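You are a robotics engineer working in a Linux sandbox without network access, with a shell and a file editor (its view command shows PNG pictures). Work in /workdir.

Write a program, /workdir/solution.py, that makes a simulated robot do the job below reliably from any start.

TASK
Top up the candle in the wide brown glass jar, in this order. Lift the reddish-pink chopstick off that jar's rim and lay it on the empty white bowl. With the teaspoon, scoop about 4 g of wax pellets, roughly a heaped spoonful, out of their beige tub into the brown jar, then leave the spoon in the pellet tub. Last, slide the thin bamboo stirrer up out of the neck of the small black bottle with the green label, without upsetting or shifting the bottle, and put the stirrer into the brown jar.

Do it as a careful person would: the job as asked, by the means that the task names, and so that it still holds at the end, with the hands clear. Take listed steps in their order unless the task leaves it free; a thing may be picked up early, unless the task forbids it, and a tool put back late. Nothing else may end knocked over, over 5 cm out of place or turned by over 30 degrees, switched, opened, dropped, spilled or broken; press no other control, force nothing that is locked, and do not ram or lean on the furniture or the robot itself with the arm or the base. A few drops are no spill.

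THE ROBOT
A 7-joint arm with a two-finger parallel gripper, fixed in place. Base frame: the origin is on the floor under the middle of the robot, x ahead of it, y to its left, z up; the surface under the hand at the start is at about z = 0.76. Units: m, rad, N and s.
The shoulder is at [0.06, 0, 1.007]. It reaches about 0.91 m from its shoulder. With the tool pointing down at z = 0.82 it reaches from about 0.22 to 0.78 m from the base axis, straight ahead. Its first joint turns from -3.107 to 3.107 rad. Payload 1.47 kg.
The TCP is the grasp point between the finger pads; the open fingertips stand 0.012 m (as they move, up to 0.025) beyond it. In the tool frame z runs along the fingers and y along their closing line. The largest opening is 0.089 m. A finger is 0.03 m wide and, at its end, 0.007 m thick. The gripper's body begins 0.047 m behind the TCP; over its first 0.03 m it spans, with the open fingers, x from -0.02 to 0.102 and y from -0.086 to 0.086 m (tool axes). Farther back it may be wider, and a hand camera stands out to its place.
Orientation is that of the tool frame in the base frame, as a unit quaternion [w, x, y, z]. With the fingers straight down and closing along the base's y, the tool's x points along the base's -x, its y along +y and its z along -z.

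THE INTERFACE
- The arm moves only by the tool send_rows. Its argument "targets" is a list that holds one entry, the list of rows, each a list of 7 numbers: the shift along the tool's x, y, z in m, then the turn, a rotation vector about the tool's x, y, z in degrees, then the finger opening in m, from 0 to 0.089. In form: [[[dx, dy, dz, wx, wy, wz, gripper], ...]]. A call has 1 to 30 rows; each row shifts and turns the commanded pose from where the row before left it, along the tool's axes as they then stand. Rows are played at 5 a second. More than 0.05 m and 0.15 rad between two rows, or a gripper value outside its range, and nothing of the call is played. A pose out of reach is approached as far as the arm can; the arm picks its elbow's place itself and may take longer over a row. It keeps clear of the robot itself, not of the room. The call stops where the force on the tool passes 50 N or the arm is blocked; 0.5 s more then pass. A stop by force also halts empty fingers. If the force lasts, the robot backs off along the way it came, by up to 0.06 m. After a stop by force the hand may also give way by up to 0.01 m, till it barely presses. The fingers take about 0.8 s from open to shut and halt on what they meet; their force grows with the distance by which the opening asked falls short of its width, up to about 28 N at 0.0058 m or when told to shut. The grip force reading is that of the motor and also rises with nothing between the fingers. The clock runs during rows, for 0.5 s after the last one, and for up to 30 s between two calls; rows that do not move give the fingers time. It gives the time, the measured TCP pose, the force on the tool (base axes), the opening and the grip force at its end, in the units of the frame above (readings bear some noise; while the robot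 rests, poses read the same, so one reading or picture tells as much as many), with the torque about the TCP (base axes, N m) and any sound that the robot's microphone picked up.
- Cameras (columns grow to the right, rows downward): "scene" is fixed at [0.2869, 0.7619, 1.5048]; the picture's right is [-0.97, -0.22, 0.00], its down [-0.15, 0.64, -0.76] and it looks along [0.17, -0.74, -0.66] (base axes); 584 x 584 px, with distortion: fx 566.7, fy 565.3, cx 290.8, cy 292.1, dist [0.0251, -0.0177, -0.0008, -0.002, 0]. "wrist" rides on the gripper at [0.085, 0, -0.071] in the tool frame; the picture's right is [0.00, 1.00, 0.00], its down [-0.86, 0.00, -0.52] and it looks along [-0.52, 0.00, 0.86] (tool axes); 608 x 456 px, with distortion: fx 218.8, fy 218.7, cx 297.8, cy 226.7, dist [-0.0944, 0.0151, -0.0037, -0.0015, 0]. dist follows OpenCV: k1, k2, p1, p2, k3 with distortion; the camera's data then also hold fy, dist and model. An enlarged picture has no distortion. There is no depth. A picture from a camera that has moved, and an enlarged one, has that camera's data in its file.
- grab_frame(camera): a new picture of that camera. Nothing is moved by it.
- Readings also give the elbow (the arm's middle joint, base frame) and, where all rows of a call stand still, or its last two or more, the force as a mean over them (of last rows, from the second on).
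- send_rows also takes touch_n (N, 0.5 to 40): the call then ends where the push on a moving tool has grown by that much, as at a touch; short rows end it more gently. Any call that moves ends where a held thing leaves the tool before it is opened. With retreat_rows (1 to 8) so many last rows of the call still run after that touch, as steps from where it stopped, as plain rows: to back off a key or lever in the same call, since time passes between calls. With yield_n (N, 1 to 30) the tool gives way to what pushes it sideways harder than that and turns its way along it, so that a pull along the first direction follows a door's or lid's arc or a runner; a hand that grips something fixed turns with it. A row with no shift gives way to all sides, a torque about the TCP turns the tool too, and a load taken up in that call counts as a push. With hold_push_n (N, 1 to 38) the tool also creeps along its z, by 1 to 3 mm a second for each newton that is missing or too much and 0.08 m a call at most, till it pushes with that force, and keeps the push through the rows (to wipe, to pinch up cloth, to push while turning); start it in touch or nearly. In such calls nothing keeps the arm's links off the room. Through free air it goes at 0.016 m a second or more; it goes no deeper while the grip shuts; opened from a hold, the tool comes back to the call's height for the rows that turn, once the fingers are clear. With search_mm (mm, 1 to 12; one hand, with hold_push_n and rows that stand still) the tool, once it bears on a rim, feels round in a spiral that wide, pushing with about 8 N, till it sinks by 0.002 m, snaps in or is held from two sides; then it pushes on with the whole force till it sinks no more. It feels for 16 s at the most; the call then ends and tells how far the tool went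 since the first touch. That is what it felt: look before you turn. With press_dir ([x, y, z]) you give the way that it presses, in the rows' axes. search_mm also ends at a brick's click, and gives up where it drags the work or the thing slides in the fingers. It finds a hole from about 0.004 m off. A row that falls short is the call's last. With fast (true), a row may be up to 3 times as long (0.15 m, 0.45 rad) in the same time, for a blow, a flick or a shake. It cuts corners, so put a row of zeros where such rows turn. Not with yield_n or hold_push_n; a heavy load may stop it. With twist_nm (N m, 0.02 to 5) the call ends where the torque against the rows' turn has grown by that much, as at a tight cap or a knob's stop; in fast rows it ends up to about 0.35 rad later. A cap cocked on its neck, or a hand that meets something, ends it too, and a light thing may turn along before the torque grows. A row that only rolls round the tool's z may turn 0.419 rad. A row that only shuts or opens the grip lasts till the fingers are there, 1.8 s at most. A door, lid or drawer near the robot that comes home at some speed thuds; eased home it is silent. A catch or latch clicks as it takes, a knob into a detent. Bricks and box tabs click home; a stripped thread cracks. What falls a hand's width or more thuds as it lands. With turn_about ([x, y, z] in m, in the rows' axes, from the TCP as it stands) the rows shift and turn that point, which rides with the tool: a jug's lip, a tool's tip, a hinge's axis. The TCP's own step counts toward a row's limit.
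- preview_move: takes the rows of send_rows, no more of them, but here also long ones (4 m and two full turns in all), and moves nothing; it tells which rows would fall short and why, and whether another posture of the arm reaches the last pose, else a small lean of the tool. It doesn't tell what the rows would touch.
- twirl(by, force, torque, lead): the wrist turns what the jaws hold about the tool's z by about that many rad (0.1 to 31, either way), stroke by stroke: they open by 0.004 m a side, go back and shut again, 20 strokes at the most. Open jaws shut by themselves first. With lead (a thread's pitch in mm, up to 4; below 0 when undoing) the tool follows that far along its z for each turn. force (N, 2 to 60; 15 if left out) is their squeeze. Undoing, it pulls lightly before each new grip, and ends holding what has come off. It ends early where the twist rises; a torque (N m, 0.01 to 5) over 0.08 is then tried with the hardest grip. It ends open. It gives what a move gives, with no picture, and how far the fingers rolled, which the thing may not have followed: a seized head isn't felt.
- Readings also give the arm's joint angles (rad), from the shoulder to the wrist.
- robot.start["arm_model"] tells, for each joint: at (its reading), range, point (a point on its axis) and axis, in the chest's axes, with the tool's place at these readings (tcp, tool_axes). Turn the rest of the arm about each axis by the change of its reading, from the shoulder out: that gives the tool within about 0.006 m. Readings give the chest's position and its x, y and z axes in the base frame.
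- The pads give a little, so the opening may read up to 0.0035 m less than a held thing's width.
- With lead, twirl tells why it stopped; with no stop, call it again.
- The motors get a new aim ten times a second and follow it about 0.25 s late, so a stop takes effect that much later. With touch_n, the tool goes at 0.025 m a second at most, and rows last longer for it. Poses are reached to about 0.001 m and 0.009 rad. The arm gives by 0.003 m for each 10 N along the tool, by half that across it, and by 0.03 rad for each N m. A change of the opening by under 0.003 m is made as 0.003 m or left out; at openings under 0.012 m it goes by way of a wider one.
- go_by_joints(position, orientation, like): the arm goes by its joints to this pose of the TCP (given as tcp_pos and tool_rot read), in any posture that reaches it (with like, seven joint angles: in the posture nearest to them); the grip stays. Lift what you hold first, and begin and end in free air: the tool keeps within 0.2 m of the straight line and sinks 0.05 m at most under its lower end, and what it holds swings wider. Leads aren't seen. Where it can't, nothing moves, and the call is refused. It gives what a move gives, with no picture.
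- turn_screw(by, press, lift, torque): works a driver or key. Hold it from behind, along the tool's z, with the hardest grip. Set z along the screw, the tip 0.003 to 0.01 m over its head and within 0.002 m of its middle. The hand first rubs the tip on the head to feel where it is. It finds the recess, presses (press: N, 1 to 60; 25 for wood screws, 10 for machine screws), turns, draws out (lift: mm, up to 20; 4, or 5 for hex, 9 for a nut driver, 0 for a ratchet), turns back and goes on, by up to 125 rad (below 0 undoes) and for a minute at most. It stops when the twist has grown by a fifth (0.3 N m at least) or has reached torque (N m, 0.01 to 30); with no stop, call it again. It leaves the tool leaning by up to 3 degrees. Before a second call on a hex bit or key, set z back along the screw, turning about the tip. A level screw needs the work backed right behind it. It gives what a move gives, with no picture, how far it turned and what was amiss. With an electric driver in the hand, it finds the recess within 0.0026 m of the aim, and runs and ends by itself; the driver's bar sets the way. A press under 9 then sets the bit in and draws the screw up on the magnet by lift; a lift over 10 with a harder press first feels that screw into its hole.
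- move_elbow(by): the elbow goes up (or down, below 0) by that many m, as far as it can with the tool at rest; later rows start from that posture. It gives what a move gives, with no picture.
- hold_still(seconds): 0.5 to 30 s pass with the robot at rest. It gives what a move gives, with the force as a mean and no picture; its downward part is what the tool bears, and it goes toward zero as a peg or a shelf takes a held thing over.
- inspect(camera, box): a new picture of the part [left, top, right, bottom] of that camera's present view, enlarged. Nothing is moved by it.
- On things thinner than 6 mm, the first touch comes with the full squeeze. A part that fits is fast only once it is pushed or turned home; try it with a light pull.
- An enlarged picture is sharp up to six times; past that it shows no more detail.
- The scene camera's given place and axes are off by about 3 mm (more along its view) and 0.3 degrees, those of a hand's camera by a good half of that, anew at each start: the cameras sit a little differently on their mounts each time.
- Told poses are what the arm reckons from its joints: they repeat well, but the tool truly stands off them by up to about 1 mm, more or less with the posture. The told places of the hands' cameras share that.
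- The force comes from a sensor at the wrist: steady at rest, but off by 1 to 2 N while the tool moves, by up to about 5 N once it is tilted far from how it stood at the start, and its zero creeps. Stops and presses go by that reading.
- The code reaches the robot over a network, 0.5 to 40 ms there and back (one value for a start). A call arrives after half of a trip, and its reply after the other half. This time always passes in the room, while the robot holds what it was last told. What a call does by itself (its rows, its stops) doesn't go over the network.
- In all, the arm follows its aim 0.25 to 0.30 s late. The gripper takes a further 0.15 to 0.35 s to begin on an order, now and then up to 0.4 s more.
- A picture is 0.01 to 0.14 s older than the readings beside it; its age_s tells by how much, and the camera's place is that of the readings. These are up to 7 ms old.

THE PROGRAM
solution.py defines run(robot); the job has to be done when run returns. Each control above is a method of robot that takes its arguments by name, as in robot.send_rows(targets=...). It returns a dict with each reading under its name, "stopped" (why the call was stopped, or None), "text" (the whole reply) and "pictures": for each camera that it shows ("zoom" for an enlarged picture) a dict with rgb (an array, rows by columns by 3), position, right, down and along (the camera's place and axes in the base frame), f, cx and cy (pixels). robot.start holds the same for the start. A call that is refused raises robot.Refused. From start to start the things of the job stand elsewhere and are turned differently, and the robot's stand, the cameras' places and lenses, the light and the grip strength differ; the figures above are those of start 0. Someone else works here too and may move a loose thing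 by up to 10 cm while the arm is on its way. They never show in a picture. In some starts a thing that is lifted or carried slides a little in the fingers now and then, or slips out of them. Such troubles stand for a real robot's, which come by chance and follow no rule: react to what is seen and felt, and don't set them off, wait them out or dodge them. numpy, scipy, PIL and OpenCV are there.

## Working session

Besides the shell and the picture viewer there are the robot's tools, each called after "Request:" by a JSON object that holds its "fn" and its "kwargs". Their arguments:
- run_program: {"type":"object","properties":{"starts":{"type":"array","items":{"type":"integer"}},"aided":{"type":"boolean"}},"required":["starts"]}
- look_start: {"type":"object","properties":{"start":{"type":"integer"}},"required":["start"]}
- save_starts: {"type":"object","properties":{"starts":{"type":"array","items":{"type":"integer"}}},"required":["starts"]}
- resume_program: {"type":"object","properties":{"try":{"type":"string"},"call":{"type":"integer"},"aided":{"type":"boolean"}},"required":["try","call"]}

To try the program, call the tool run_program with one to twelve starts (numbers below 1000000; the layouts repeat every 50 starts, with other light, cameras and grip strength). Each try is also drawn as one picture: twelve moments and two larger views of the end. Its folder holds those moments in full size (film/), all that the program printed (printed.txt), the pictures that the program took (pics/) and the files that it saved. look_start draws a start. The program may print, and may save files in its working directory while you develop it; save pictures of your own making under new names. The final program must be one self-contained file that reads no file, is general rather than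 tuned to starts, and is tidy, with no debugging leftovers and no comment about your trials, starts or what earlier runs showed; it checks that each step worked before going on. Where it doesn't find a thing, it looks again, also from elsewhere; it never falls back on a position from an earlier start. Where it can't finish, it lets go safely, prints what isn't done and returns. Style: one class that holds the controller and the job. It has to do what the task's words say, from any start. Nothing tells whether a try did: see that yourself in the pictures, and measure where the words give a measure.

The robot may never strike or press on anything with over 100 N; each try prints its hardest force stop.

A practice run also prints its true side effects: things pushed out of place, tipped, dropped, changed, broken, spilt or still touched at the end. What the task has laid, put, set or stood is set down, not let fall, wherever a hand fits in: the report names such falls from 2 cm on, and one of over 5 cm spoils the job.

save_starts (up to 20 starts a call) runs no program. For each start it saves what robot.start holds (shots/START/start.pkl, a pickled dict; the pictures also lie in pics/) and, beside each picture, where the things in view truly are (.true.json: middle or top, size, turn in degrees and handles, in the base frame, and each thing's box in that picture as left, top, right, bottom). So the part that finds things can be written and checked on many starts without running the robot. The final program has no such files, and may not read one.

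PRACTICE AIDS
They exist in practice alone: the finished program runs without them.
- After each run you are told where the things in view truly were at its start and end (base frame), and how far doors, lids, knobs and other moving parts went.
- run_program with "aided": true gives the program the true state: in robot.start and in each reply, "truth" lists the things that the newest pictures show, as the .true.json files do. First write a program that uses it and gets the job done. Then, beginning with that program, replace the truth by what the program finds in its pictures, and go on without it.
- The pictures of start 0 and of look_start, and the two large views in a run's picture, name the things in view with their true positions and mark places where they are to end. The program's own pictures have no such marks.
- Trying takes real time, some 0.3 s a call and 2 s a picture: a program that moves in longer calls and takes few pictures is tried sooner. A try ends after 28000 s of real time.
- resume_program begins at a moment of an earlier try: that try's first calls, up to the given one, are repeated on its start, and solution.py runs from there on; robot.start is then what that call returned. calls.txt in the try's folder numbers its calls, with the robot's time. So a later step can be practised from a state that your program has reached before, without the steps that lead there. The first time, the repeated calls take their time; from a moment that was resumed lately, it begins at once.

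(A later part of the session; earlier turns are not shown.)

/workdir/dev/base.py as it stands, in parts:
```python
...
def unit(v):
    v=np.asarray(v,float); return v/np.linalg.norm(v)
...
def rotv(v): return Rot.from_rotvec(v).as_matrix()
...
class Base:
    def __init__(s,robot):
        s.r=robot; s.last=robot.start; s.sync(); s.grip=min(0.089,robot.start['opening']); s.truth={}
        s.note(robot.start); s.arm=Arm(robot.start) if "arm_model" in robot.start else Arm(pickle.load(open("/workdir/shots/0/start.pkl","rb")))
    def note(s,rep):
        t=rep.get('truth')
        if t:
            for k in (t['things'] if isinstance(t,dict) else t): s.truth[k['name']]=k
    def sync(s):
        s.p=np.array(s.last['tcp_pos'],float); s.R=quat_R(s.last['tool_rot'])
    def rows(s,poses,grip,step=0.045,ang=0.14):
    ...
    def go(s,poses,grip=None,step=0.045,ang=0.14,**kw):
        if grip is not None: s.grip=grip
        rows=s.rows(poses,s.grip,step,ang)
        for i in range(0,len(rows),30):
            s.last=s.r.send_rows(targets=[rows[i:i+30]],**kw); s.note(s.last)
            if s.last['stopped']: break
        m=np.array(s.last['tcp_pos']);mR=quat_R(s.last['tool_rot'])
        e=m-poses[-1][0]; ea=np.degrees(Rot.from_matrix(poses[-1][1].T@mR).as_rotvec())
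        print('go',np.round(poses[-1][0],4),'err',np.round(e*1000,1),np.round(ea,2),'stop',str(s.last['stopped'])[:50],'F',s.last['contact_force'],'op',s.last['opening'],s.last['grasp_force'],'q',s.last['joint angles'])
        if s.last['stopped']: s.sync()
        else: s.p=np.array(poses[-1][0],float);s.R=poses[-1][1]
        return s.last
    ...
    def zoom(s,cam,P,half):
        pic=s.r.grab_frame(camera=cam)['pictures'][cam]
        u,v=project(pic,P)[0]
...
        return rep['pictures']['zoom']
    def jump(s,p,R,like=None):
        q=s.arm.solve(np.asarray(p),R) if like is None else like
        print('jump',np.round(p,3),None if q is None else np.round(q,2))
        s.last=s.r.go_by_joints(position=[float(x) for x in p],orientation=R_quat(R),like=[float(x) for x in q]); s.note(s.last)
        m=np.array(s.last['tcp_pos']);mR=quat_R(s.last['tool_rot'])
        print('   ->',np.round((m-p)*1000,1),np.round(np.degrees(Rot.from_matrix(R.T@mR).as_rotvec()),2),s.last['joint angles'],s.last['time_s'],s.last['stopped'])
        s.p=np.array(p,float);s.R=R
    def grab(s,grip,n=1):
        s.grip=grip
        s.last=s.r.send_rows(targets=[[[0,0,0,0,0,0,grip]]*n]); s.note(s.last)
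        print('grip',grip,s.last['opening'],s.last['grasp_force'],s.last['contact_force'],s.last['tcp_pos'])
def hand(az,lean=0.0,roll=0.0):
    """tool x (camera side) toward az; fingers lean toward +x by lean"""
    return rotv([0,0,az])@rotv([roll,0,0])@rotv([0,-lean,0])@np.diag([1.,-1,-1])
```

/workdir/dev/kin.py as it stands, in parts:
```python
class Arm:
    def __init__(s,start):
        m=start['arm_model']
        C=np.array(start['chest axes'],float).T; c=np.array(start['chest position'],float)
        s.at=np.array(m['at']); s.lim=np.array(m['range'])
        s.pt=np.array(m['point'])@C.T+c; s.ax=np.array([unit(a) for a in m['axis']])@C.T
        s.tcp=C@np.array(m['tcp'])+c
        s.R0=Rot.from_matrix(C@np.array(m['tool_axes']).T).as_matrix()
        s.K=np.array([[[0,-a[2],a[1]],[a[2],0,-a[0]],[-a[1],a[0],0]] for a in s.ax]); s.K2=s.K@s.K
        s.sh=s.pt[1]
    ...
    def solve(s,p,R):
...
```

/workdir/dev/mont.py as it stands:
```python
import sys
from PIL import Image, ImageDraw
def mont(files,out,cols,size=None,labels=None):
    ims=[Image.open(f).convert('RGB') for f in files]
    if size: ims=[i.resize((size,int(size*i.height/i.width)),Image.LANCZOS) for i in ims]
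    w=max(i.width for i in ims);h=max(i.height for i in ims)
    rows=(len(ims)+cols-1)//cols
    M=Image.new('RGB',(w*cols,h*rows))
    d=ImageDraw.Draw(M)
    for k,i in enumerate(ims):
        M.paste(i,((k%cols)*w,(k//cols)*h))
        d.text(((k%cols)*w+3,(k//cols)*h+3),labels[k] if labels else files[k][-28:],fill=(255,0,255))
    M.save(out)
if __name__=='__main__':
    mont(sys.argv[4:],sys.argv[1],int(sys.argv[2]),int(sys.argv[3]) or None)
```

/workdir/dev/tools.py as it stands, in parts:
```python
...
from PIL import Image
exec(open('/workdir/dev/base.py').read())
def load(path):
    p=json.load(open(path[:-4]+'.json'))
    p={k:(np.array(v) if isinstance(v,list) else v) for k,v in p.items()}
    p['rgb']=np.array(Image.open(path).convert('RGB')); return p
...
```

View /workdir/dev/m1.png

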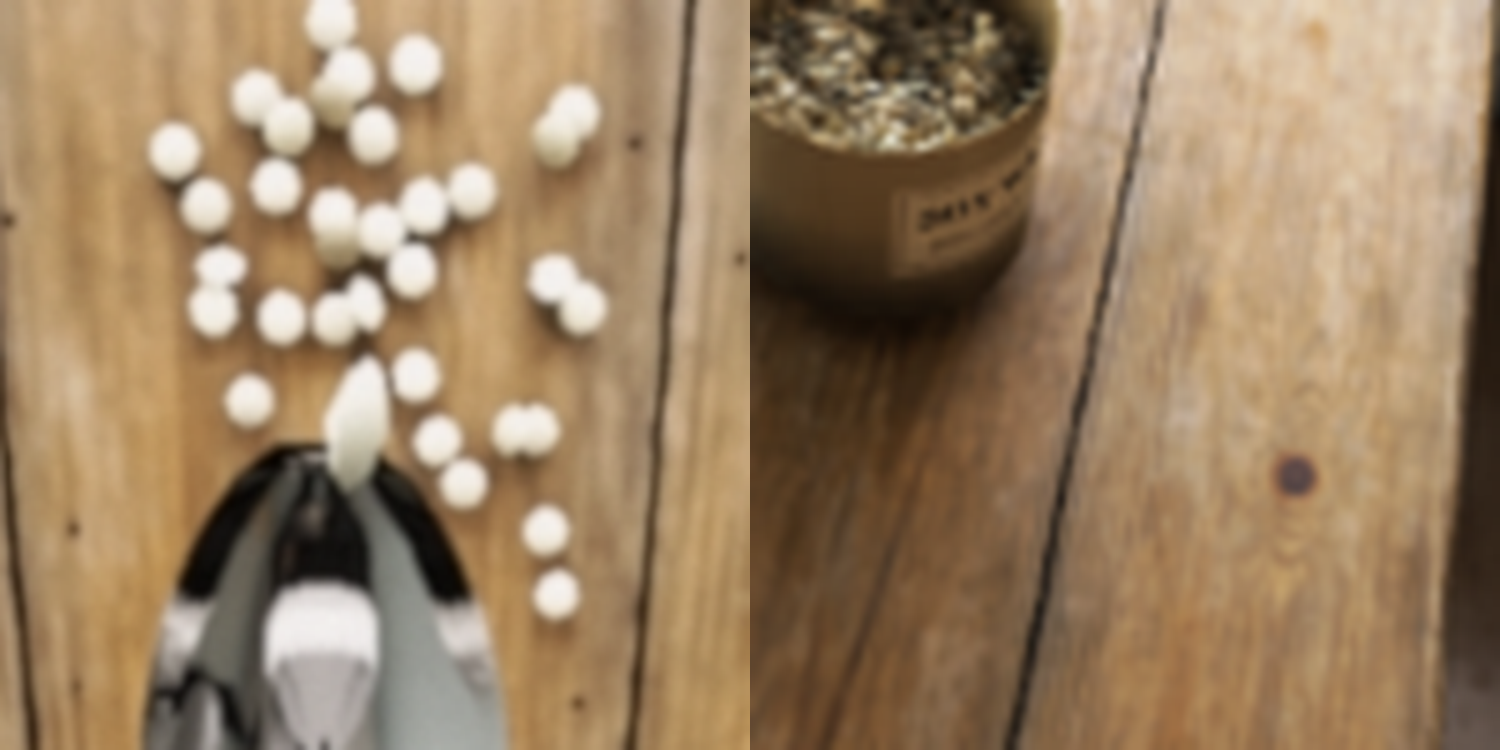

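```bash
cd /workdir
cat > dev/e6.py <<'E'
D=np.radians
def show(b,*names):
    for n in names: print('   T',{k:v for k,v in b.truth.get(n,{}).items() if k not in('size','handles')})
def run(robot):
    b=Base(robot); b.grip=0.0; Z=np.array([0,0,1.])
    Rh,ph=pickle.load(open('/workdir/dev/hold.pkl','rb'))
    def sp(c,az,pitch,roll=0):
        S=rotv([0,0,az])@rotv([0,D(pitch),0])@rotv([D(roll),0,0])
        return (np.array(c)+S@ph,S@Rh)
    jar=np.array([0.609,-0.057,0.817]); tub=np.array([0.419,0.1,0.804])
    az=D(-80); e=np.array([np.cos(az),np.sin(az),0]); n=np.array([-e[1],e[0],0])
    c=jar-e*0.022
    b.go([sp([*c[:2],0.90],az,0)],step=0.015,ang=0.06)
    c=jar-e*0.012-n*0.02
    b.go([sp([*c[:2],0.90],az,0),sp([*c[:2],0.862],az,0)],step=0.01,ang=0.06)
    for pitch,roll in ((20,0),(35,20),(45,40),(50,55),(55,70),(55,85)):
        b.go([sp([*c[:2],0.858],az,pitch,roll)],step=0.01,ang=0.06); b.r.hold_still(seconds=0.5)
        b.zoom('wrist',[*c[:2],0.858],76)
    b.go([sp([*c[:2],0.93],az,45,40),sp([*c[:2],0.93],az,0,0)],step=0.02)
    b.zoom('wrist',[*c[:2],0.93],76); b.zoom('scene',jar,50)
    az=D(-90); e=np.array([np.cos(az),np.sin(az),0])
    def at(u,z,pitch): return sp([*(tub+e*u)[:2],z],az,pitch)
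    b.go([at(0,0.93,0),at(0.01,0.87,30)])
    b.go([at(0.012,0.835,30),at(0.022,0.822,26)],step=0.004,ang=0.04,touch_n=1.5); show(b,'teaspoon')
    b.zoom('scene',tub+Z*0.04,50)
    b.grab(0.02,2); b.r.hold_still(seconds=1.0); b.zoom('scene',tub+Z*0.04,50); show(b,'teaspoon')
    b.go([(b.p-b.R[:,2]*0.08,b.R)],step=0.01); b.zoom('scene',tub+Z*0.04,50); show(b,'teaspoon','wax pellet tub')
    # stirrer
    yaw=D(78); ax=np.array([np.cos(yaw)*np.cos(D(79)),np.sin(yaw)*np.cos(D(79)),np.sin(D(79))]); ax[:2]*=-1
    mid=np.array([0.762,0.164,0.838]); g=mid+ax*0.055
    out=unit([g[0]-0.06,g[1],0]); out=unit(out-ax*(out@ax))
    z=unit(out*np.sin(D(55))-ax*np.cos(D(55))); y=unit(np.cross(z,ax)); R=np.c_[np.cross(y,z),y,z]
    b.go([(b.p+Z*0.06,b.R)])
    b.jump(g-z*0.12,R); b.grab(0.03)
    b.zoom('wrist',mid,110)
    b.go([(g-z*0.012,R)],step=0.015); b.r.grab_frame(camera='wrist'); b.zoom('scene',mid+Z*0.02,50)
    b.grab(0.0,2); b.zoom('scene',mid+Z*0.02,50); show(b,'bamboo stirrer','oil bottle')
    b.go([(b.p+ax*0.075,R)],step=0.004); b.zoom('scene',mid+Z*0.05,60); show(b,'bamboo stirrer','oil bottle')
    b.go([(b.p+Z*0.06,R)]); b.r.grab_frame(camera='wrist')
E
python3 - <<'E'
s=open('/workdir/dev/base.py').read()
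s=s.replace("        rep=s.r.inspect(camera=cam,box=[int(u-half),int(v-half),int(u+half),int(v+half)])","        H,W=pic['rgb'].shape[:2]; u=np.clip(u,half,W-half); v=np.clip(v,half,H-half)\n        rep=s.r.inspect(camera=cam,box=[int(u-half),int(v-half),int(u+half),int(v+half)]); s.note(rep)")
open('/workdir/dev/base.py','w').write(s)
E
cat dev/base.py dev/kin.py dev/e6.py > solution.py
```

```text
(no output)
```

Request:
{"fn": "resume_program", "kwargs": {"try": "007_start0", "call": 50, "aided": true}}

```text
start 0: the program ran to its end; ended at 100 s after 59 calls; force stops 0; side effects: stirrer is still touched; picture: runs/009_start0/film.png
truly, at the start (base frame, m): rosewood chopstick middle [0.602, -0.034, 0.843], turned 77.0 degrees; weighing bowl middle [0.556, -0.205, 0.788], turned -90.0 degrees; teaspoon middle [0.247, 0.289, 0.767], turned -102.0 degrees; wax pellet tub middle [0.419, 0.1, 0.804], turned -124.0 degrees; amber candle jar middle [0.609, -0.057, 0.817], turned -90.0 degrees; bamboo stirrer middle [0.762, 0.164, 0.838], turned 78.0 degrees; oil bottle middle [0.763, 0.17, 0.79], turned -102.0 degrees
truly, at the end (base frame, m): rosewood chopstick middle [0.567, -0.224, 0.82], turned 120.0 degrees; weighing bowl middle [0.556, -0.205, 0.788], turned -90.0 degrees; teaspoon middle [0.419, 0.124, 0.84], turned -90.0 degrees; wax pellet tub middle [0.419, 0.102, 0.804], turned -124.0 degrees; amber candle jar middle [0.609, -0.057, 0.817], turned -90.0 degrees; bamboo stirrer middle [0.758, 0.149, 0.971], turned 78.0 degrees; oil bottle middle [0.763, 0.17, 0.79], turned -102.0 degrees; dark chopstick middle [0.791, -0.012, 0.851], turned 45.0 degrees; petal tub middle [0.796, 0.078, 0.787], turned -90.0 degrees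; rose petal middle [0.757, 0.113, 0.763], turned -2.0 degrees; rose petal middle [0.735, 0.1, 0.763], turned 23.0 degrees; cinnamon stick middle [0.703, 0.106, 0.765], turned -127.0 degrees; star anise middle [0.685, 0.148, 0.766], turned -108.0 degrees; star anise middle [0.673, 0.145, 0.769], turned -75.0 degrees; star anise middle [0.68, 0.168, 0.77], turned -93.0 degrees; star anise middle [0.669, 0.159, 0.768], turned -98.0 degrees
truly, parts that move: lighter key slides from 0 (shut) to 4 (open) mm: -0 at the start, -0 to -0 on the way, -0 at the end
8.1 q [0.23, 0.173, -0.176, 1.899, -0.066, 1.066, 1.482]
go [0.4189 0.1382 0.9174] err [ 0.  -0.8 -0.8] [-0.23 -0.   -0.28] stop None F [0.1, 0.1, -0.7] op 0.0077 27.9 q [0.483, -0.279, -0.309, 2.529, 0.464, 0.855, 1.443]
go [0.4189 0.1294 0.8659] err [0.  0.2 0. ] [-0.35 -0.19 -0.1 ] stop None F [-0.1, -0.3, -0.2] op 0.0077 27.5 q [0.492, -0.171, -0.298, 2.574, 0.485, 0.723, 1.398]
   T {'name': 'teaspoon', 'centre': [0.419, 0.121, 0.842], 'yaw': -90.0, 'tilt': 24, 'foot_top_z': [0.807, 0.877]}
grip 0.02 0.0201 0.0 [0.3, -0.9, 0.5] [0.419, 0.1291, 0.8656]
   T {'name': 'teaspoon', 'centre': [0.419, 0.124, 0.84], 'yaw': -90.0, 'tilt': 21, 'foot_top_z': [0.808, 0.873]}
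go [0.4189 0.1007 0.9406] err [ 0.6 -0.9  0.8] [-0.19 -0.19 -0.13] stop None F [0.0, -0.4, 0.1] op 0.0201 0.2 q [0.401, -0.335, -0.305, 2.484, 0.33, 0.965, 1.492]
   T {'name': 'teaspoon', 'centre': [0.419, 0.124, 0.84], 'yaw': -90.0, 'tilt': 21, 'foot_top_z': [0.808, 0.873]}
   T {'name': 'wax pellet tub', 'centre': [0.419, 0.102, 0.804], 'yaw': -124.0, 'tilt': 0, 'foot_top_z': [0.76, 0.848]}
go [0.4189 0.1007 1.0006] err [ 0.  -1.1  0.1] [-0.27 -0.11 -0.12] stop None F [-0.2, -0.5, -0.1] op 0.0201 0.0 q [0.379, -0.4, -0.278, 2.367, 0.286, 1.136, 1.569]
jump [0.661 0.121 0.952] [ 0.05  0.29  0.03  2.34 -0.4  -0.56  0.41]
   -> [ 0.  -0.2  0.8] [-0.15  0.1   0.05] [0.03, 0.29, 0.051, 2.344, -0.379, -0.559, 0.396] 89.5 None
grip 0.03 0.0299 0.1 [0.2, -1.6, -0.6] [0.6606, 0.1207, 0.9524]
go [0.7499 0.1505 0.898 ] err [-0.1  0.5  0.4] [-0.1   0.18 -0.06] stop None F [0.0, -1.5, -0.4] op 0.0299 0.1 q [0.094, 0.639, 0.049, 1.967, -0.291, -0.522, 0.339]
grip 0.0 0.0048 26.2 [0.1, -1.4, -0.6] [0.7497, 0.1506, 0.8981]
   T {'name': 'bamboo stirrer', 'centre': [0.762, 0.164, 0.838], 'yaw': 78.0, 'tilt': 79, 'foot_top_z': [0.764, 0.912]}
   T {'name': 'oil bottle', 'centre': [0.763, 0.17, 0.79], 'yaw': -102.0, 'tilt': 0, 'foot_top_z': [0.76, 0.82]}
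go [0.747  0.1365 0.9716] err [-1.1 -0.1  0.1] [-0.09  0.08 -0.05] stop None F [0.0, -1.5, -0.6] op 0.0048 25.6 q [-0.059, 0.468, 0.175, 1.993, -0.424, -0.37, 0.421]
   T {'name': 'bamboo stirrer', 'centre': [0.758, 0.15, 0.912], 'yaw': 78.0, 'tilt': 79, 'foot_top_z': [0.837, 0.986]}
   T {'name': 'oil bottle', 'centre': [0.763, 0.17, 0.79], 'yaw': -102.0, 'tilt': 0, 'foot_top_z': [0.76, 0.82]}
go [0.747  0.1365 1.0316] err [-0.9 -0.6 -0.5] [-0.09  0.08 -0.05] stop None F [0.1, -1.5, -0.5] op 0.0048 25.8 q [-0.26, 0.377, 0.393, 1.953, -0.532, -0.211, 0.494]
```

```bash
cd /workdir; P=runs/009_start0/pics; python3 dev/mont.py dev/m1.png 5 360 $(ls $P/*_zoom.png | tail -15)
```

```text
(no output)
```

View /workdir/dev/m1.png

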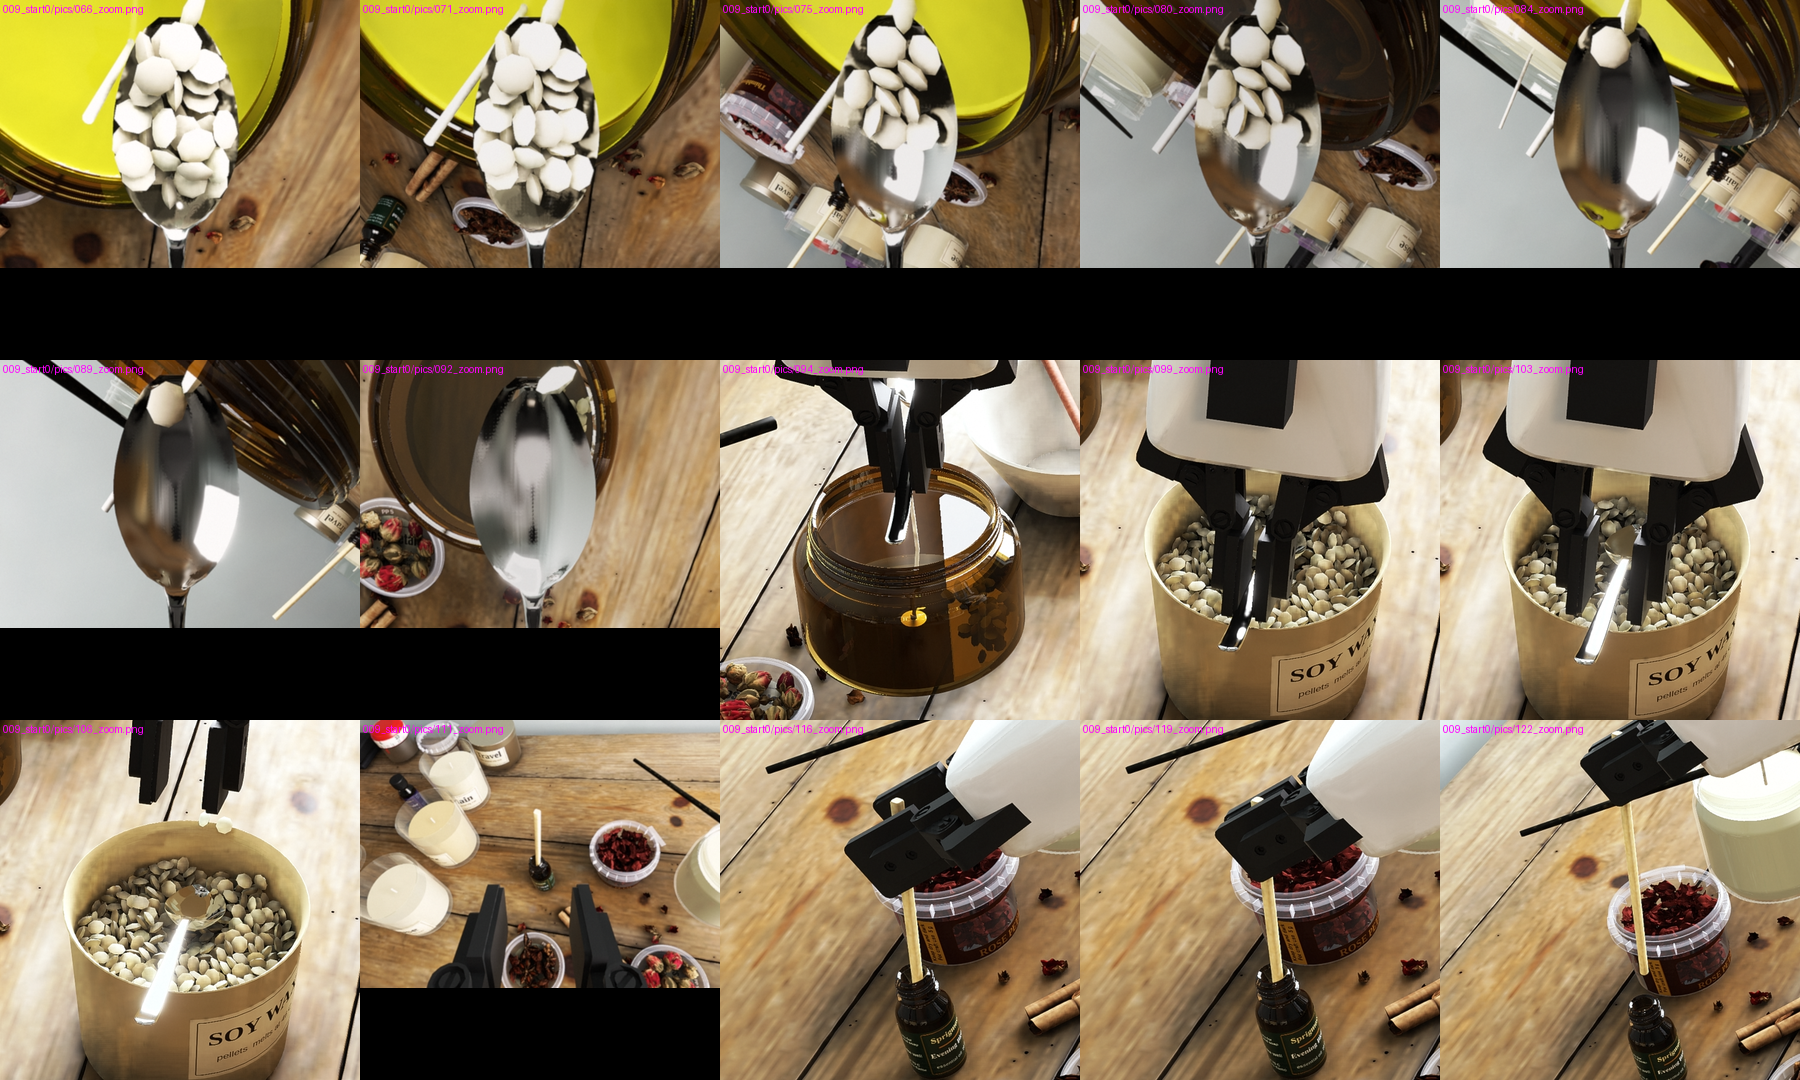

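```bash
cd /workdir
cat > dev/truth.py <<'E'
import json,pickle,numpy as np
K={'amber candle jar':'jar','bamboo stirrer':'stirrer','oil bottle':'bottle','rosewood chopstick':'chopstick','teaspoon':'spoon','wax pellet tub':'tub','weighing bowl':'bowl'}
def layout(s):
    th={}
    for c in ('scene','wrist'):
        for t in json.load(open(f'/workdir/shots/{s%50}/pics/000_{c}.true.json'))['things']:
            if t['name'] in K: th[K[t['name']]]=t
    return th
def start(s): return pickle.load(open(f'/workdir/shots/{s}/start.pkl','rb'))
E
cat > dev/t3.py <<'E'
exec(open('dev/base.py').read()); exec(open('dev/kin.py').read()); exec(open('dev/truth.py').read())
a=Arm(start(0))
for s in range(50):
    L=layout(s); sp=L['spoon']; yaw=np.radians(sp['yaw']); c=np.array(sp['centre'])-0.016*np.array([np.cos(yaw),np.sin(yaw),0]); c[2]=0.786
    r=lambda p: np.hypot(p[0]-0.06,p[1])
    rel=(np.degrees(yaw-np.arctan2(c[1],c[0]-0.06))+180)%360-180
    q=a.solve(c,hand(yaw,np.radians(5)))
    d=lambda m,n: np.hypot(*(np.array(L[m]['centre'])-L[n]['centre'])[:2])
    pic=start(s)['pictures']['scene']; aim=pic['position']+pic['along']*(0.78-pic['position'][2])/pic['along'][2]
    far=max(np.hypot(*(np.array(L[k]['centre'])-aim)[:2]) for k in L)
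    print(s,f"spoon r{r(c):.2f} rel{rel:5.0f}",None if q is None else np.round(q[[2,3,5,6]],1),f"tub{r(L['tub']['centre']):.2f} jar{r(L['jar']['centre']):.2f} bowl{r(L['bowl']['centre']):.2f} st{r(L['stirrer']['centre']):.2f} s-t{d('spoon','tub'):.2f} s-j{d('spoon','jar'):.2f} t-j{d('tub','jar'):.2f} b-j{d('bowl','jar'):.2f} b-t{d('bowl','tub'):.2f} far{far:.2f}")
E
python3 dev/t3.py
```

```text
0 spoon r0.36 rel -160 [-0.   2.6  0.6  2.8] tub0.37 jar0.55 bowl0.54 st0.72 s-t0.26 s-j0.50 t-j0.25 b-j0.16 b-t0.33 far0.41
1 spoon r0.56 rel -165 [-0.2  1.8  0.9  2.8] tub0.54 jar0.75 bowl0.70 st0.86 s-t0.40 s-j0.30 t-j0.33 b-j0.20 b-t0.18 far0.43
2 spoon r0.53 rel -124 [-0.   2.   0.8  2.3] tub0.46 jar0.69 bowl0.69 st0.81 s-t0.21 s-j0.26 t-j0.23 b-j0.19 b-t0.26 far0.53
3 spoon r0.40 rel  131 [-0.   2.5  0.6 -2.4] tub0.24 jar0.61 bowl0.59 st0.70 s-t0.20 s-j0.23 t-j0.38 b-j0.22 b-t0.42 far0.50
4 spoon r0.50 rel -104 [-0.   2.1  0.7  1.9] tub0.40 jar0.63 bowl0.64 st0.71 s-t0.20 s-j0.14 t-j0.33 b-j0.19 b-t0.25 far0.36
5 spoon r0.46 rel  -72 [-0.   2.3  0.6  1.4] tub0.57 jar0.69 bowl0.77 st0.81 s-t0.23 s-j0.22 t-j0.31 b-j0.18 b-t0.26 far0.41
6 spoon r0.26 rel  -57 [0.  3.  0.4 1.2] tub0.46 jar0.61 bowl0.66 st0.70 s-t0.21 s-j0.36 t-j0.28 b-j0.20 b-t0.22 far0.36
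7 spoon r0.43 rel -180 [-0.4  2.3  0.7  3. ] tub0.46 jar0.65 bowl0.80 st0.72 s-t0.26 s-j0.33 t-j0.21 b-j0.16 b-t0.34 far0.38
8 spoon r0.39 rel -105 [0.  2.5 0.6 2. ] tub0.36 jar0.55 bowl0.67 st0.75 s-t0.19 s-j0.16 t-j0.30 b-j0.22 b-t0.33 far0.49
9 spoon r0.47 rel  -69 [-0.   2.3  0.6  1.4] tub0.37 jar0.70 bowl0.78 st0.81 s-t0.21 s-j0.32 t-j0.34 b-j0.17 b-t0.42 far0.51
10 spoon r0.30 rel -154 [0.  2.8 0.6 2.8] tub0.51 jar0.67 bowl0.70 st0.76 s-t0.49 s-j0.48 t-j0.35 b-j0.18 b-t0.25 far0.42
11 spoon r0.31 rel  -74 [0.  2.8 0.4 1.5] tub0.38 jar0.61 bowl0.68 st0.70 s-t0.22 s-j0.42 t-j0.23 b-j0.17 b-t0.35 far0.34
12 spoon r0.36 rel  -39 [0.  2.7 0.4 0.8] tub0.52 jar0.65 bowl0.72 st0.72 s-t0.30 s-j0.29 t-j0.31 b-j0.18 b-t0.25 far0.54
13 spoon r0.36 rel  -30 [0.  2.7 0.4 0.6] tub0.55 jar0.70 bowl0.73 st0.81 s-t0.30 s-j0.34 t-j0.27 b-j0.20 b-t0.19 far0.44
14 spoon r0.34 rel   36 [-0.   2.8  0.4 -0.8] tub0.47 jar0.70 bowl0.67 st0.81 s-t0.17 s-j0.37 t-j0.24 b-j0.19 b-t0.24 far0.45
15 spoon r0.35 rel  -93 [0.  2.7 0.5 1.8] tub0.45 jar0.74 bowl0.73 st0.86 s-t0.22 s-j0.42 t-j0.31 b-j0.18 b-t0.28 far0.55
16 spoon r0.39 rel  141 [-0.   2.5  0.6 -2.6] tub0.46 jar0.67 bowl0.79 st0.76 s-t0.36 s-j0.42 t-j0.26 b-j0.16 b-t0.34 far0.51
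17 spoon r0.36 rel -116 [0.  2.6 0.6 2.2] tub0.43 jar0.72 bowl0.74 st0.82 s-t0.35 s-j0.48 t-j0.33 b-j0.20 b-t0.31 far0.40
18 spoon r0.52 rel   97 [ 0.   2.   0.7 -1.8] tub0.47 jar0.70 bowl0.67 st0.81 s-t0.21 s-j0.19 t-j0.33 b-j0.20 b-t0.21 far0.39
19 spoon r0.28 rel  -10 [0.  3.  0.4 0.2] tub0.45 jar0.65 bowl0.70 st0.75 s-t0.26 s-j0.43 t-j0.20 b-j0.17 b-t0.28 far0.48
20 spoon r0.45 rel -131 [0.  2.2 0.7 2.4] tub0.36 jar0.62 bowl0.78 st0.79 s-t0.48 s-j0.49 t-j0.31 b-j0.22 b-t0.43 far0.39
21 spoon r0.38 rel  -80 [0.  2.6 0.5 1.6] tub0.38 jar0.63 bowl0.76 st0.75 s-t0.41 s-j0.45 t-j0.31 b-j0.19 b-t0.39 far0.40
22 spoon r0.34 rel  -65 [0.  2.7 0.4 1.3] tub0.44 jar0.57 bowl0.73 st0.70 s-t0.41 s-j0.34 t-j0.27 b-j0.20 b-t0.34 far0.39
23 spoon r0.39 rel  108 [-0.   2.5  0.6 -2. ] tub0.40 jar0.70 bowl0.81 st0.81 s-t0.22 s-j0.35 t-j0.34 b-j0.18 b-t0.49 far0.40
24 spoon r0.38 rel  -44 [0.  2.6 0.4 0.9] tub0.51 jar0.74 bowl0.76 st0.86 s-t0.19 s-j0.35 t-j0.28 b-j0.17 b-t0.26 far0.43
25 spoon r0.54 rel  -11 [-0.   2.1  0.6  0.2] tub0.49 jar0.74 bowl0.68 st0.86 s-t0.19 s-j0.19 t-j0.33 b-j0.20 b-t0.20 far0.32
26 spoon r0.42 rel  -49 [0.  2.5 0.5 1. ] tub0.62 jar0.75 bowl0.82 st0.86 s-t0.47 s-j0.39 t-j0.33 b-j0.18 b-t0.26 far0.46
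27 spoon r0.31 rel   67 [-0.   2.8  0.4 -1.4] tub0.37 jar0.70 bowl0.77 st0.82 s-t0.25 s-j0.49 t-j0.33 b-j0.18 b-t0.40 far0.47
28 spoon r0.21 rel  -87 None tub0.35 jar0.65 bowl0.74 st0.71 s-t0.14 s-j0.44 t-j0.33 b-j0.16 b-t0.45 far0.46
29 spoon r0.29 rel  106 [-0.   2.9  0.5 -2. ] tub0.67 jar0.67 bowl0.77 st0.76 s-t0.60 s-j0.49 t-j0.26 b-j0.17 b-t0.18 far0.49
30 spoon r0.34 rel  -95 [0.  2.7 0.5 1.9] tub0.43 jar0.63 bowl0.67 st0.71 s-t0.20 s-j0.29 t-j0.31 b-j0.17 b-t0.26 far0.48
31 spoon r0.54 rel -108 [-0.   1.9  0.8  2. ] tub0.35 jar0.70 bowl0.73 st0.82 s-t0.32 s-j0.41 t-j0.35 b-j0.16 b-t0.40 far0.39
32 spoon r0.28 rel -141 [0.  2.9 0.6 2.6] tub0.42 jar0.63 bowl0.71 st0.71 s-t0.20 s-j0.38 t-j0.22 b-j0.16 b-t0.29 far0.47
33 spoon r0.34 rel  113 [-0.   2.7  0.5 -2.1] tub0.50 jar0.69 bowl0.83 st0.81 s-t0.38 s-j0.39 t-j0.36 b-j0.19 b-t0.41 far0.42
34 spoon r0.23 rel  -92 [0.  3.1 0.5 1.8] tub0.46 jar0.67 bowl0.75 st0.76 s-t0.23 s-j0.46 t-j0.25 b-j0.18 b-t0.39 far0.31
35 spoon r0.39 rel  -58 [0.  2.6 0.5 1.2] tub0.56 jar0.75 bowl0.77 st0.86 s-t0.19 s-j0.35 t-j0.23 b-j0.17 b-t0.34 far0.32
36 spoon r0.44 rel -171 [-0.3  2.3  0.7  2.9] tub0.23 jar0.63 bowl0.68 st0.71 s-t0.27 s-j0.38 t-j0.40 b-j0.20 b-t0.46 far0.48
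37 spoon r0.40 rel   66 [-0.   2.5  0.5 -1.3] tub0.46 jar0.65 bowl0.72 st0.75 s-t0.37 s-j0.41 t-j0.23 b-j0.18 b-t0.26 far0.36
38 spoon r0.38 rel  -50 [0.  2.6 0.4 1. ] tub0.56 jar0.70 bowl0.72 st0.81 s-t0.23 s-j0.33 t-j0.35 b-j0.19 b-t0.22 far0.42
39 spoon r0.42 rel  141 [-0.   2.4  0.6 -2.6] tub0.41 jar0.69 bowl0.79 st0.81 s-t0.26 s-j0.32 t-j0.33 b-j0.16 b-t0.39 far0.44
40 spoon r0.34 rel   -8 [0.  2.8 0.3 0.2] tub0.51 jar0.70 bowl0.67 st0.81 s-t0.17 s-j0.36 t-j0.26 b-j0.20 b-t0.36 far0.38
41 spoon r0.49 rel  114 [ 0.   2.1  0.7 -2.1] tub0.39 jar0.70 bowl0.67 st0.82 s-t0.38 s-j0.43 t-j0.34 b-j0.21 b-t0.29 far0.44
42 spoon r0.45 rel -129 [0.  2.2 0.7 2.4] tub0.63 jar0.72 bowl0.78 st0.82 s-t0.59 s-j0.44 t-j0.35 b-j0.18 b-t0.24 far0.39
43 spoon r0.44 rel    4 [-0.   2.4  0.4 -0.1] tub0.34 jar0.70 bowl0.70 st0.81 s-t0.23 s-j0.29 t-j0.38 b-j0.18 b-t0.42 far0.41
44 spoon r0.31 rel   76 [-0.   2.8  0.4 -1.5] tub0.24 jar0.57 bowl0.64 st0.79 s-t0.24 s-j0.35 t-j0.34 b-j0.20 b-t0.40 far0.48
45 spoon r0.50 rel -125 [-0.   2.1  0.7  2.3] tub0.53 jar0.70 bowl0.75 st0.81 s-t0.40 s-j0.29 t-j0.33 b-j0.18 b-t0.26 far0.48
46 spoon r0.29 rel   57 [-0.   2.9  0.4 -1.2] tub0.52 jar0.63 bowl0.79 st0.71 s-t0.29 s-j0.33 t-j0.36 b-j0.18 b-t0.40 far0.46
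47 spoon r0.34 rel  -76 [0.  2.7 0.5 1.5] tub0.47 jar0.65 bowl0.76 st0.75 s-t0.36 s-j0.39 t-j0.26 b-j0.19 b-t0.30 far0.37
48 spoon r0.41 rel   51 [-0.   2.5  0.5 -1. ] tub0.38 jar0.70 bowl0.72 st0.76 s-t0.28 s-j0.42 t-j0.32 b-j0.20 b-t0.35 far0.46
49 spoon r0.40 rel  -17 [0.  2.6 0.4 0.4] tub0.53 jar0.69 bowl0.74 st0.81 s-t0.26 s-j0.27 t-j0.32 b-j0.17 b-t0.26 far0.56
```

```bash
mkdir -p /workdir/src; cd /workdir
cat > src/a_head.py <<'E'
"""Tops up a candle: chopstick onto the bowl, a spoonful of pellets and the stirrer into the jar.

Poses are 4 x 4 matrices in the base frame, lengths are in m and angles in degrees.
"""

from itertools import product

import cv2
import numpy as np
from scipy import ndimage, optimize, signal
from scipy.spatial.transform import Rotation

TABLE = 0.76
FREE_AIR = TABLE + 0.21
UP = np.array([0.0, 0.0, 1.0])

FINGER_TIP = 0.025
WIDE_OPEN = 0.089
AJAR = 0.026

# Round things as (radius, height) outlines; a vessel's outline ends at its rim.
OUTLINES = {
    "bowl": [(0.0, 0.008), (0.028, 0.008), (0.064, 0.056)],
    "tub": [(0.052, 0.0), (0.057, 0.088)],
    "jar": [(0.061, 0.0), (0.061, 0.055), (0.050, 0.066), (0.050, 0.079)],
}
WICK = [(0.006, 0.0), (0.006, 0.113), (0.0, 0.113)]
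BOTTLE = [(0.013, 0.0), (0.013, 0.06)]
RIM = {name: TABLE + outline[-1][1] for name, outline in OUTLINES.items()}

# Sticks as (length, radius).
STICKS = {"chopstick": (0.215, 0.0036), "stirrer": (0.15, 0.0025)}

# The spoon as (along, half width, height) from the middle of its bowl's brim, lying on the table.
SPOON_BRIM = 0.010
SPOON_HANDLE = np.array([
    (-0.117, 0.0010, -0.0075), (-0.115, 0.0034, -0.0078), (-0.110, 0.0046, -0.0082),
    (-0.097, 0.0046, -0.0078), (-0.087, 0.0042, -0.0060), (-0.077, 0.0038, -0.0037),
    (-0.057, 0.0028, -0.0005), (-0.040, 0.0022, 0.0024), (-0.030, 0.0022, 0.0030),
    (-0.025, 0.0027, 0.0022)])
SPOON_BOWL = np.array([
    (-0.0225, 0.0036, 0.0015), (-0.0190, 0.0075, 0.0008), (-0.0140, 0.0112, 0.0),
    (-0.0080, 0.0137, -0.0005), (0.0, 0.0146, -0.0007), (0.0070, 0.0135, -0.0007),
    (0.0130, 0.0110, -0.0005), (0.0190, 0.0072, 0.0), (0.0225, 0.0036, 0.0),
    (0.0233, 0.0008, 0.0)])
SPOON_GRIP = -0.064


def unit(vector):
    vector = np.asarray(vector, float)
    return vector / np.linalg.norm(vector, axis=-1, keepdims=True)


def shift(*offset):
    pose = np.eye(4)
    pose[:3, 3] = np.ravel(offset)
    return pose


def turn(axis, angle):
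    axis = np.eye(3)["xyz".index(axis)] if isinstance(axis, str) else unit(axis)
    pose = np.eye(4)
    pose[:3, :3] = cv2.Rodrigues(axis * np.radians(angle))[0]
    return pose


def inverse(pose):
    return np.linalg.inv(pose)


def apply(pose, points):
    return np.asarray(points, float) @ pose[:3, :3].T + pose[:3, 3]


def heading(vector):
    return np.degrees(np.arctan2(vector[1], vector[0]))


def gap(first, second):
    """The distance and the angle between two poses."""
    cosine = (np.trace(first[:3, :3].T @ second[:3, :3]) - 1) / 2
    return np.linalg.norm(first[:3, 3] - second[:3, 3]), np.degrees(np.arccos(np.clip(cosine, -1, 1)))


def blend(first, second, share):
    pose = np.eye(4)
    twist = Rotation.from_matrix(first[:3, :3].T @ second[:3, :3]).as_rotvec()
    pose[:3, :3] = first[:3, :3] @ Rotation.from_rotvec(twist * share).as_matrix()
    pose[:3, 3] = first[:3, 3] + share * (second[:3, 3] - first[:3, 3])
    return pose


def subdivide(poses, step, angle):
    """The poses after the first, with enough between them to keep to this step and angle."""
    path = []
    for first, second in zip(poses, poses[1:]):
        distance, rotation = gap(first, second)
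        count = max(1, int(np.ceil(max(distance / step, rotation / angle))))
        path += [blend(first, second, k / count) for k in range(1, count)] + [second]
    return path


def hand(azimuth, lean=0.0):
    """Fingers down, the camera toward the azimuth, the fingertips leaning that way too."""
    return turn("z", azimuth) @ turn("y", -lean) @ turn("x", 180)


def along(origin, direction):
    """A stick's frame: x along it and z as near to up as can be."""
    direction = unit(direction)
    return shift(origin) @ turn("z", heading(direction)) @ turn("y", -np.degrees(np.arcsin(direction[2])))


class CandleJob:
    """The controller and the job. A step that goes wrong raises RuntimeError and is tried again."""

E
cat > src/b_core.py <<'E'
    def __init__(self, robot):
        self.robot = robot
        self.reading = robot.start
        self.pose = self.measured_pose()
        self.grip = min(WIDE_OPEN, robot.start["opening"])
        self.load_arm(robot.start)
        self.load_cameras(robot.start)
        self.vessels = {}
        self.sticks = {}
        self.spoon = None
        self.bottle = None
        self.held = None
        self.hold = None
        self.poured = False

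    # ---------------------------------------------------------------- the arm's model

    def load_arm(self, start):
        model = start["arm_model"]
        chest = shift(start["chest position"])
        chest[:3, :3] = np.transpose(start["chest axes"])
        self.joint_zero = np.array(model["at"])
        self.joint_range = np.array(model["range"])
        self.joint_points = apply(chest, model["point"])
        self.joint_axes = unit(model["axis"]) @ chest[:3, :3].T
        self.joint_cross = np.cross(np.eye(3), self.joint_axes[:, None])
        self.tool_zero = chest @ shift(model["tcp"])
        self.tool_zero[:3, :3] = Rotation.from_matrix(
            chest[:3, :3] @ np.transpose(model["tool_axes"])).as_matrix()
        self.shoulder = self.joint_points[1]

    def forward(self, joints):
        """The tool's pose and the Jacobian at these joint angles."""
        angles = (joints - self.joint_zero)[:, None, None]
        cross = self.joint_cross
        turns = np.eye(3) + np.sin(angles) * cross + (1 - np.cos(angles)) * (cross @ cross)
        link, points, axes = np.eye(4), np.empty((7, 3)), np.empty((7, 3))
        for k in range(7):
            points[k] = link[:3, :3] @ self.joint_points[k] + link[:3, 3]
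            axes[k] = link[:3, :3] @ self.joint_axes[k]
            link[:3, :3] = link[:3, :3] @ turns[k]
            link[:3, 3] = points[k] - link[:3, :3] @ self.joint_points[k]
        pose = link @ self.tool_zero
        return pose, np.vstack([np.cross(axes, pose[:3, 3] - points).T, 0.3 * axes.T])

    def solve(self, pose, joints, relax=0.0):
        """Joint angles near these that reach the pose with some reserve, or None."""
        low, high = self.joint_range.T
        for count in range(45 if relax else 15):
            now, jacobian = self.forward(joints)
            twist = cv2.Rodrigues(pose[:3, :3] @ now[:3, :3].T)[0].ravel()
            error = np.r_[pose[:3, 3] - now[:3, 3], 0.3 * twist]
            inverted = jacobian.T @ np.linalg.inv(jacobian @ jacobian.T + 2e-4 * np.eye(6))
            wish = 1.2 * (np.maximum(low + 0.3 - joints, 0) - np.maximum(joints - high + 0.3, 0))
            wish[2] -= relax * joints[2]
            change = inverted @ error + (wish - inverted @ jacobian @ wish) * (count < 35)
            if np.linalg.norm(error) < 1e-3 and (not relax or np.abs(change).max() < 3e-3):
                return joints if joints[3] > 0.65 else None
            change *= min(1.0, 0.4 / np.abs(change).max())
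            joints = np.clip(joints + change, low + 0.04, high - 0.04)
        return None

    def postures(self, pose):
        """Yields postures that reach the pose, the plainest first."""
        outward = self.outward(pose[:3, 3])
        roll = np.radians((outward - heading(pose[:3, 1]) + 90) % 360 - 180)
        outward = np.radians(outward)
        seeds = [(0.0, 0.0, roll)]
        seeds += [(side, 0.0, roll) for side in (0.9, -0.9)]
        seeds += [(side, -2.0 * side, roll + 2.0 * side) for side in (1.2, -1.2)]
        for swivel, forearm, wrist in seeds:
            wrist = np.clip((wrist + np.pi) % (2 * np.pi) - np.pi, -2.8, 2.8)
            seed = np.array([outward - 0.7 * swivel, 0.3, swivel, 1.6, forearm, 1.0, wrist])
            joints = self.solve(pose, seed, relax=0.02 if swivel else 0.3)
            if joints is not None:
                yield joints

    def follow(self, joints, poses):
        """The posture after going through the poses, or None if the arm can't."""
        for pose in subdivide([self.forward(joints)[0]] + list(poses), 0.05, 15):
            joints = self.solve(pose, joints)
            if joints is None:
                return None
        return joints

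    def reachable(self, poses):
        """Whether the arm can go through the poses from its plainest posture at the first."""
        joints = next(self.postures(poses[0]), None)
        return joints is not None and self.follow(joints, poses[1:]) is not None

    def outward(self, point):
        return heading(np.asarray(point)[:2] - self.shoulder[:2])

    # ---------------------------------------------------------------- keeping clear

    @staticmethod
    def hand_points(opening):
        """Points on the fingers, their links, the gripper's body, the camera and the wrist."""
        half = opening / 2
        slices = [  # z, the values of x, the values of y (mirrored)
            (0.025, (-0.016, 0, 0.016), (half, half + 0.007)),
            (0.012, (-0.016, 0, 0.016), (half, half + 0.014)),
            (-0.005, (-0.016, 0.016), (half, half + 0.015)),
            (-0.022, (-0.016, 0.016), (half, half + 0.017)),
            (-0.036, (-0.012, 0.012), (half + 0.015, half + 0.031)),
            (-0.050, (-0.008, 0.008), (half + 0.044,)),
            (-0.050, (-0.021, 0.021), (0, 0.025, 0.05)),
            (-0.066, (-0.008, 0.008), (half + 0.053,)),
            (-0.085, (-0.027, 0.027), (0.025, 0.053)),
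            (-0.085, (-0.066, -0.04), (0.016,)),
            (-0.130, (-0.066,), (0.016,)),
            (-0.064, (0.097,), (0.014,)), (-0.077, (0.074,), (0.014,)),
            (-0.087, (0.112,), (0.014,)), (-0.100, (0.06, 0.09), (0.014,)),
            (-0.130, (-0.036, 0.036), (0, 0.05)),
            (-0.190, (-0.042, 0, 0.042), (0, 0.055)),
            (-0.260, (-0.05, 0, 0.05), (0, 0.05))]
        return np.array([(x, side * y, z) for z, xs, ys in slices
                         for x, y, side in product(xs, ys, (1, -1))])

    @staticmethod
    def distance_to_outline(points, centre, outline):
        local = np.c_[np.linalg.norm(points[:, :2] - centre[:2], axis=1), points[:, 2] - TABLE]
        nearest = np.inf
        for first, second in zip(np.array(outline), np.array(outline)[1:]):
            edge = second - first
            share = np.clip((local - first) @ edge / (edge @ edge), 0, 1)
            nearest = min(nearest, np.linalg.norm(local - first - share[:, None] * edge, axis=1).min())
        return nearest

    def clearance(self, poses, shape, spare=()):
        """The least distance from a shape, taken through the poses, to the known things."""
        path = [poses[0]] + subdivide(poses, 0.012, 8)
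        points = np.vstack([apply(pose, shape) for pose in path])
        solids = [(centre, OUTLINES[name]) for name, centre in self.vessels.items() if name not in spare]
        if "jar" in self.vessels and "wick" not in spare:
            solids.append((self.vessels["jar"], WICK))
        if self.bottle is not None and "bottle" not in spare:
            solids.append((self.bottle, BOTTLE))
        room = [self.distance_to_outline(points, centre, outline) for centre, outline in solids]
        if "table" not in spare:
            room.append(points[:, 2].min() - TABLE)
        for name, stick in self.sticks.items():
            if name not in spare and name != self.held:
                local = apply(inverse(stick), points)
                local[:, 0] -= np.clip(local[:, 0], 0, STICKS[name][0])
                room.append(np.linalg.norm(local, axis=1).min() - STICKS[name][1])
        return min(room, default=np.inf)

    @staticmethod
    def shape_of(name):
        if name == "spoon":
            return np.vstack([SPOON_HANDLE, SPOON_BOWL, SPOON_BOWL * (1, -1, 1), (0, 0, -SPOON_BRIM)])
        return np.outer(np.linspace(0, STICKS[name][0], 30), (1, 0, 0))

    def raised(self, pose):
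        """The pose, lifted until the hand and what it holds are above everything on the table."""
        shape = self.hand_points(self.grip)
        if self.held:
            shape = np.vstack([shape, apply(inverse(self.hold), self.shape_of(self.held))])
        return shift(UP * max(0.0, FREE_AIR - apply(pose, shape)[:, 2].min())) @ pose

    # ---------------------------------------------------------------- moving

    def measured_pose(self):
        pose = shift(self.reading["tcp_pos"])
        pose[:3, :3] = Rotation.from_quat(np.roll(self.reading["tool_rot"], -1)).as_matrix()
        return pose

    def joints(self):
        return np.array(self.reading["joint angles"])

    def rows(self, poses):
        rows = []
        for first, second in zip([self.pose] + poses, poses):
            step = inverse(first) @ second
            twist = Rotation.from_matrix(step[:3, :3]).as_rotvec(degrees=True)
            rows.append([*step[:3, 3].tolist(), *twist.tolist(), float(self.grip)])
        return rows

    def arrive(self, reading, goal):
        """Takes in a move's reading; tells whether the tool got to its goal."""
        self.reading = reading
        measured = self.measured_pose()
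        distance, angle = gap(measured, goal)
        there = not reading["stopped"] and distance < 0.004 and angle < 1.5
        self.pose = blend(goal, measured, 0.5) if there else measured
        if self.held and reading["opening"] < 0.0015:
            name, self.held = self.held, None
            raise RuntimeError(f"the {name} slipped out of the fingers")
        return there

    def move(self, poses, step=0.03, angle=7.0, touch=None):
        """Goes through the poses. With touch (N), tells whether a touch ended the move."""
        path = subdivide([self.pose] + list(poses), step, angle)
        options = {"touch_n": touch} if touch else {}
        for begin in range(0, len(path), 30):
            part = path[begin:begin + 30]
            reading = self.robot.send_rows(targets=[self.rows(part)], **options)
            if not self.arrive(reading, part[-1]):
                if touch and reading["stopped"]:
                    return True
                if reading["stopped"] or gap(self.pose, part[-1])[0] > 0.012:
                    raise RuntimeError(reading["stopped"] or "the arm fell short")
        return False

    def creep(self, poses, step=0.005):
        """Goes slowly through the poses, where nothing is meant to be touched hard."""
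        if self.move(poses, step, 3.0, touch=4.0):
            raise RuntimeError("the hand met something on its way")

    def can_move(self, poses):
        """Asks the robot whether it can go through the poses from where it is."""
        reply = self.robot.preview_move(targets=[self.rows(list(poses))])
        return not str(reply.get("would fall short", "")).startswith("row")

    def travel(self, pose, then=()):
        """Goes by free air to the pose, in a posture from which the poses after it can be reached."""
        above = self.raised(pose)
        if gap(self.pose, self.raised(self.pose))[0] > 0.005:
            self.move([self.raised(self.pose)])
        for joints in self.postures(above):
            if self.follow(joints, [pose, *then]) is None:
                continue
            orientation = np.roll(Rotation.from_matrix(above[:3, :3]).as_quat(), 1)
            try:
                reading = self.robot.go_by_joints(
                    position=above[:3, 3].tolist(), orientation=orientation.tolist(), like=joints.tolist())
            except self.robot.Refused:
                continue
            if not self.arrive(reading, above) and reading["stopped"]:
                raise RuntimeError(reading["stopped"])
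            if not then or self.can_move([pose, *then]):
                if gap(self.pose, pose)[0] > 0.002:
                    self.move([pose])
                return True
        return False

    def set_grip(self, opening):
        self.grip = opening
        self.arrive(self.robot.send_rows(targets=[self.rows([self.pose] * 2)]), self.pose)
        return self.reading["opening"]

    def take(self, name, hold):
        """Shuts the fingers on a thing; hold is the tool's pose in that thing's frame."""
        if not 0.003 < self.set_grip(0.0) < 0.012:
            self.set_grip(AJAR)
            raise RuntimeError(f"the fingers missed the {name}")
        self.held, self.hold = name, hold

    def release(self):
        self.held = None
        self.set_grip(0.018)

E
```

```text
(no output)
```

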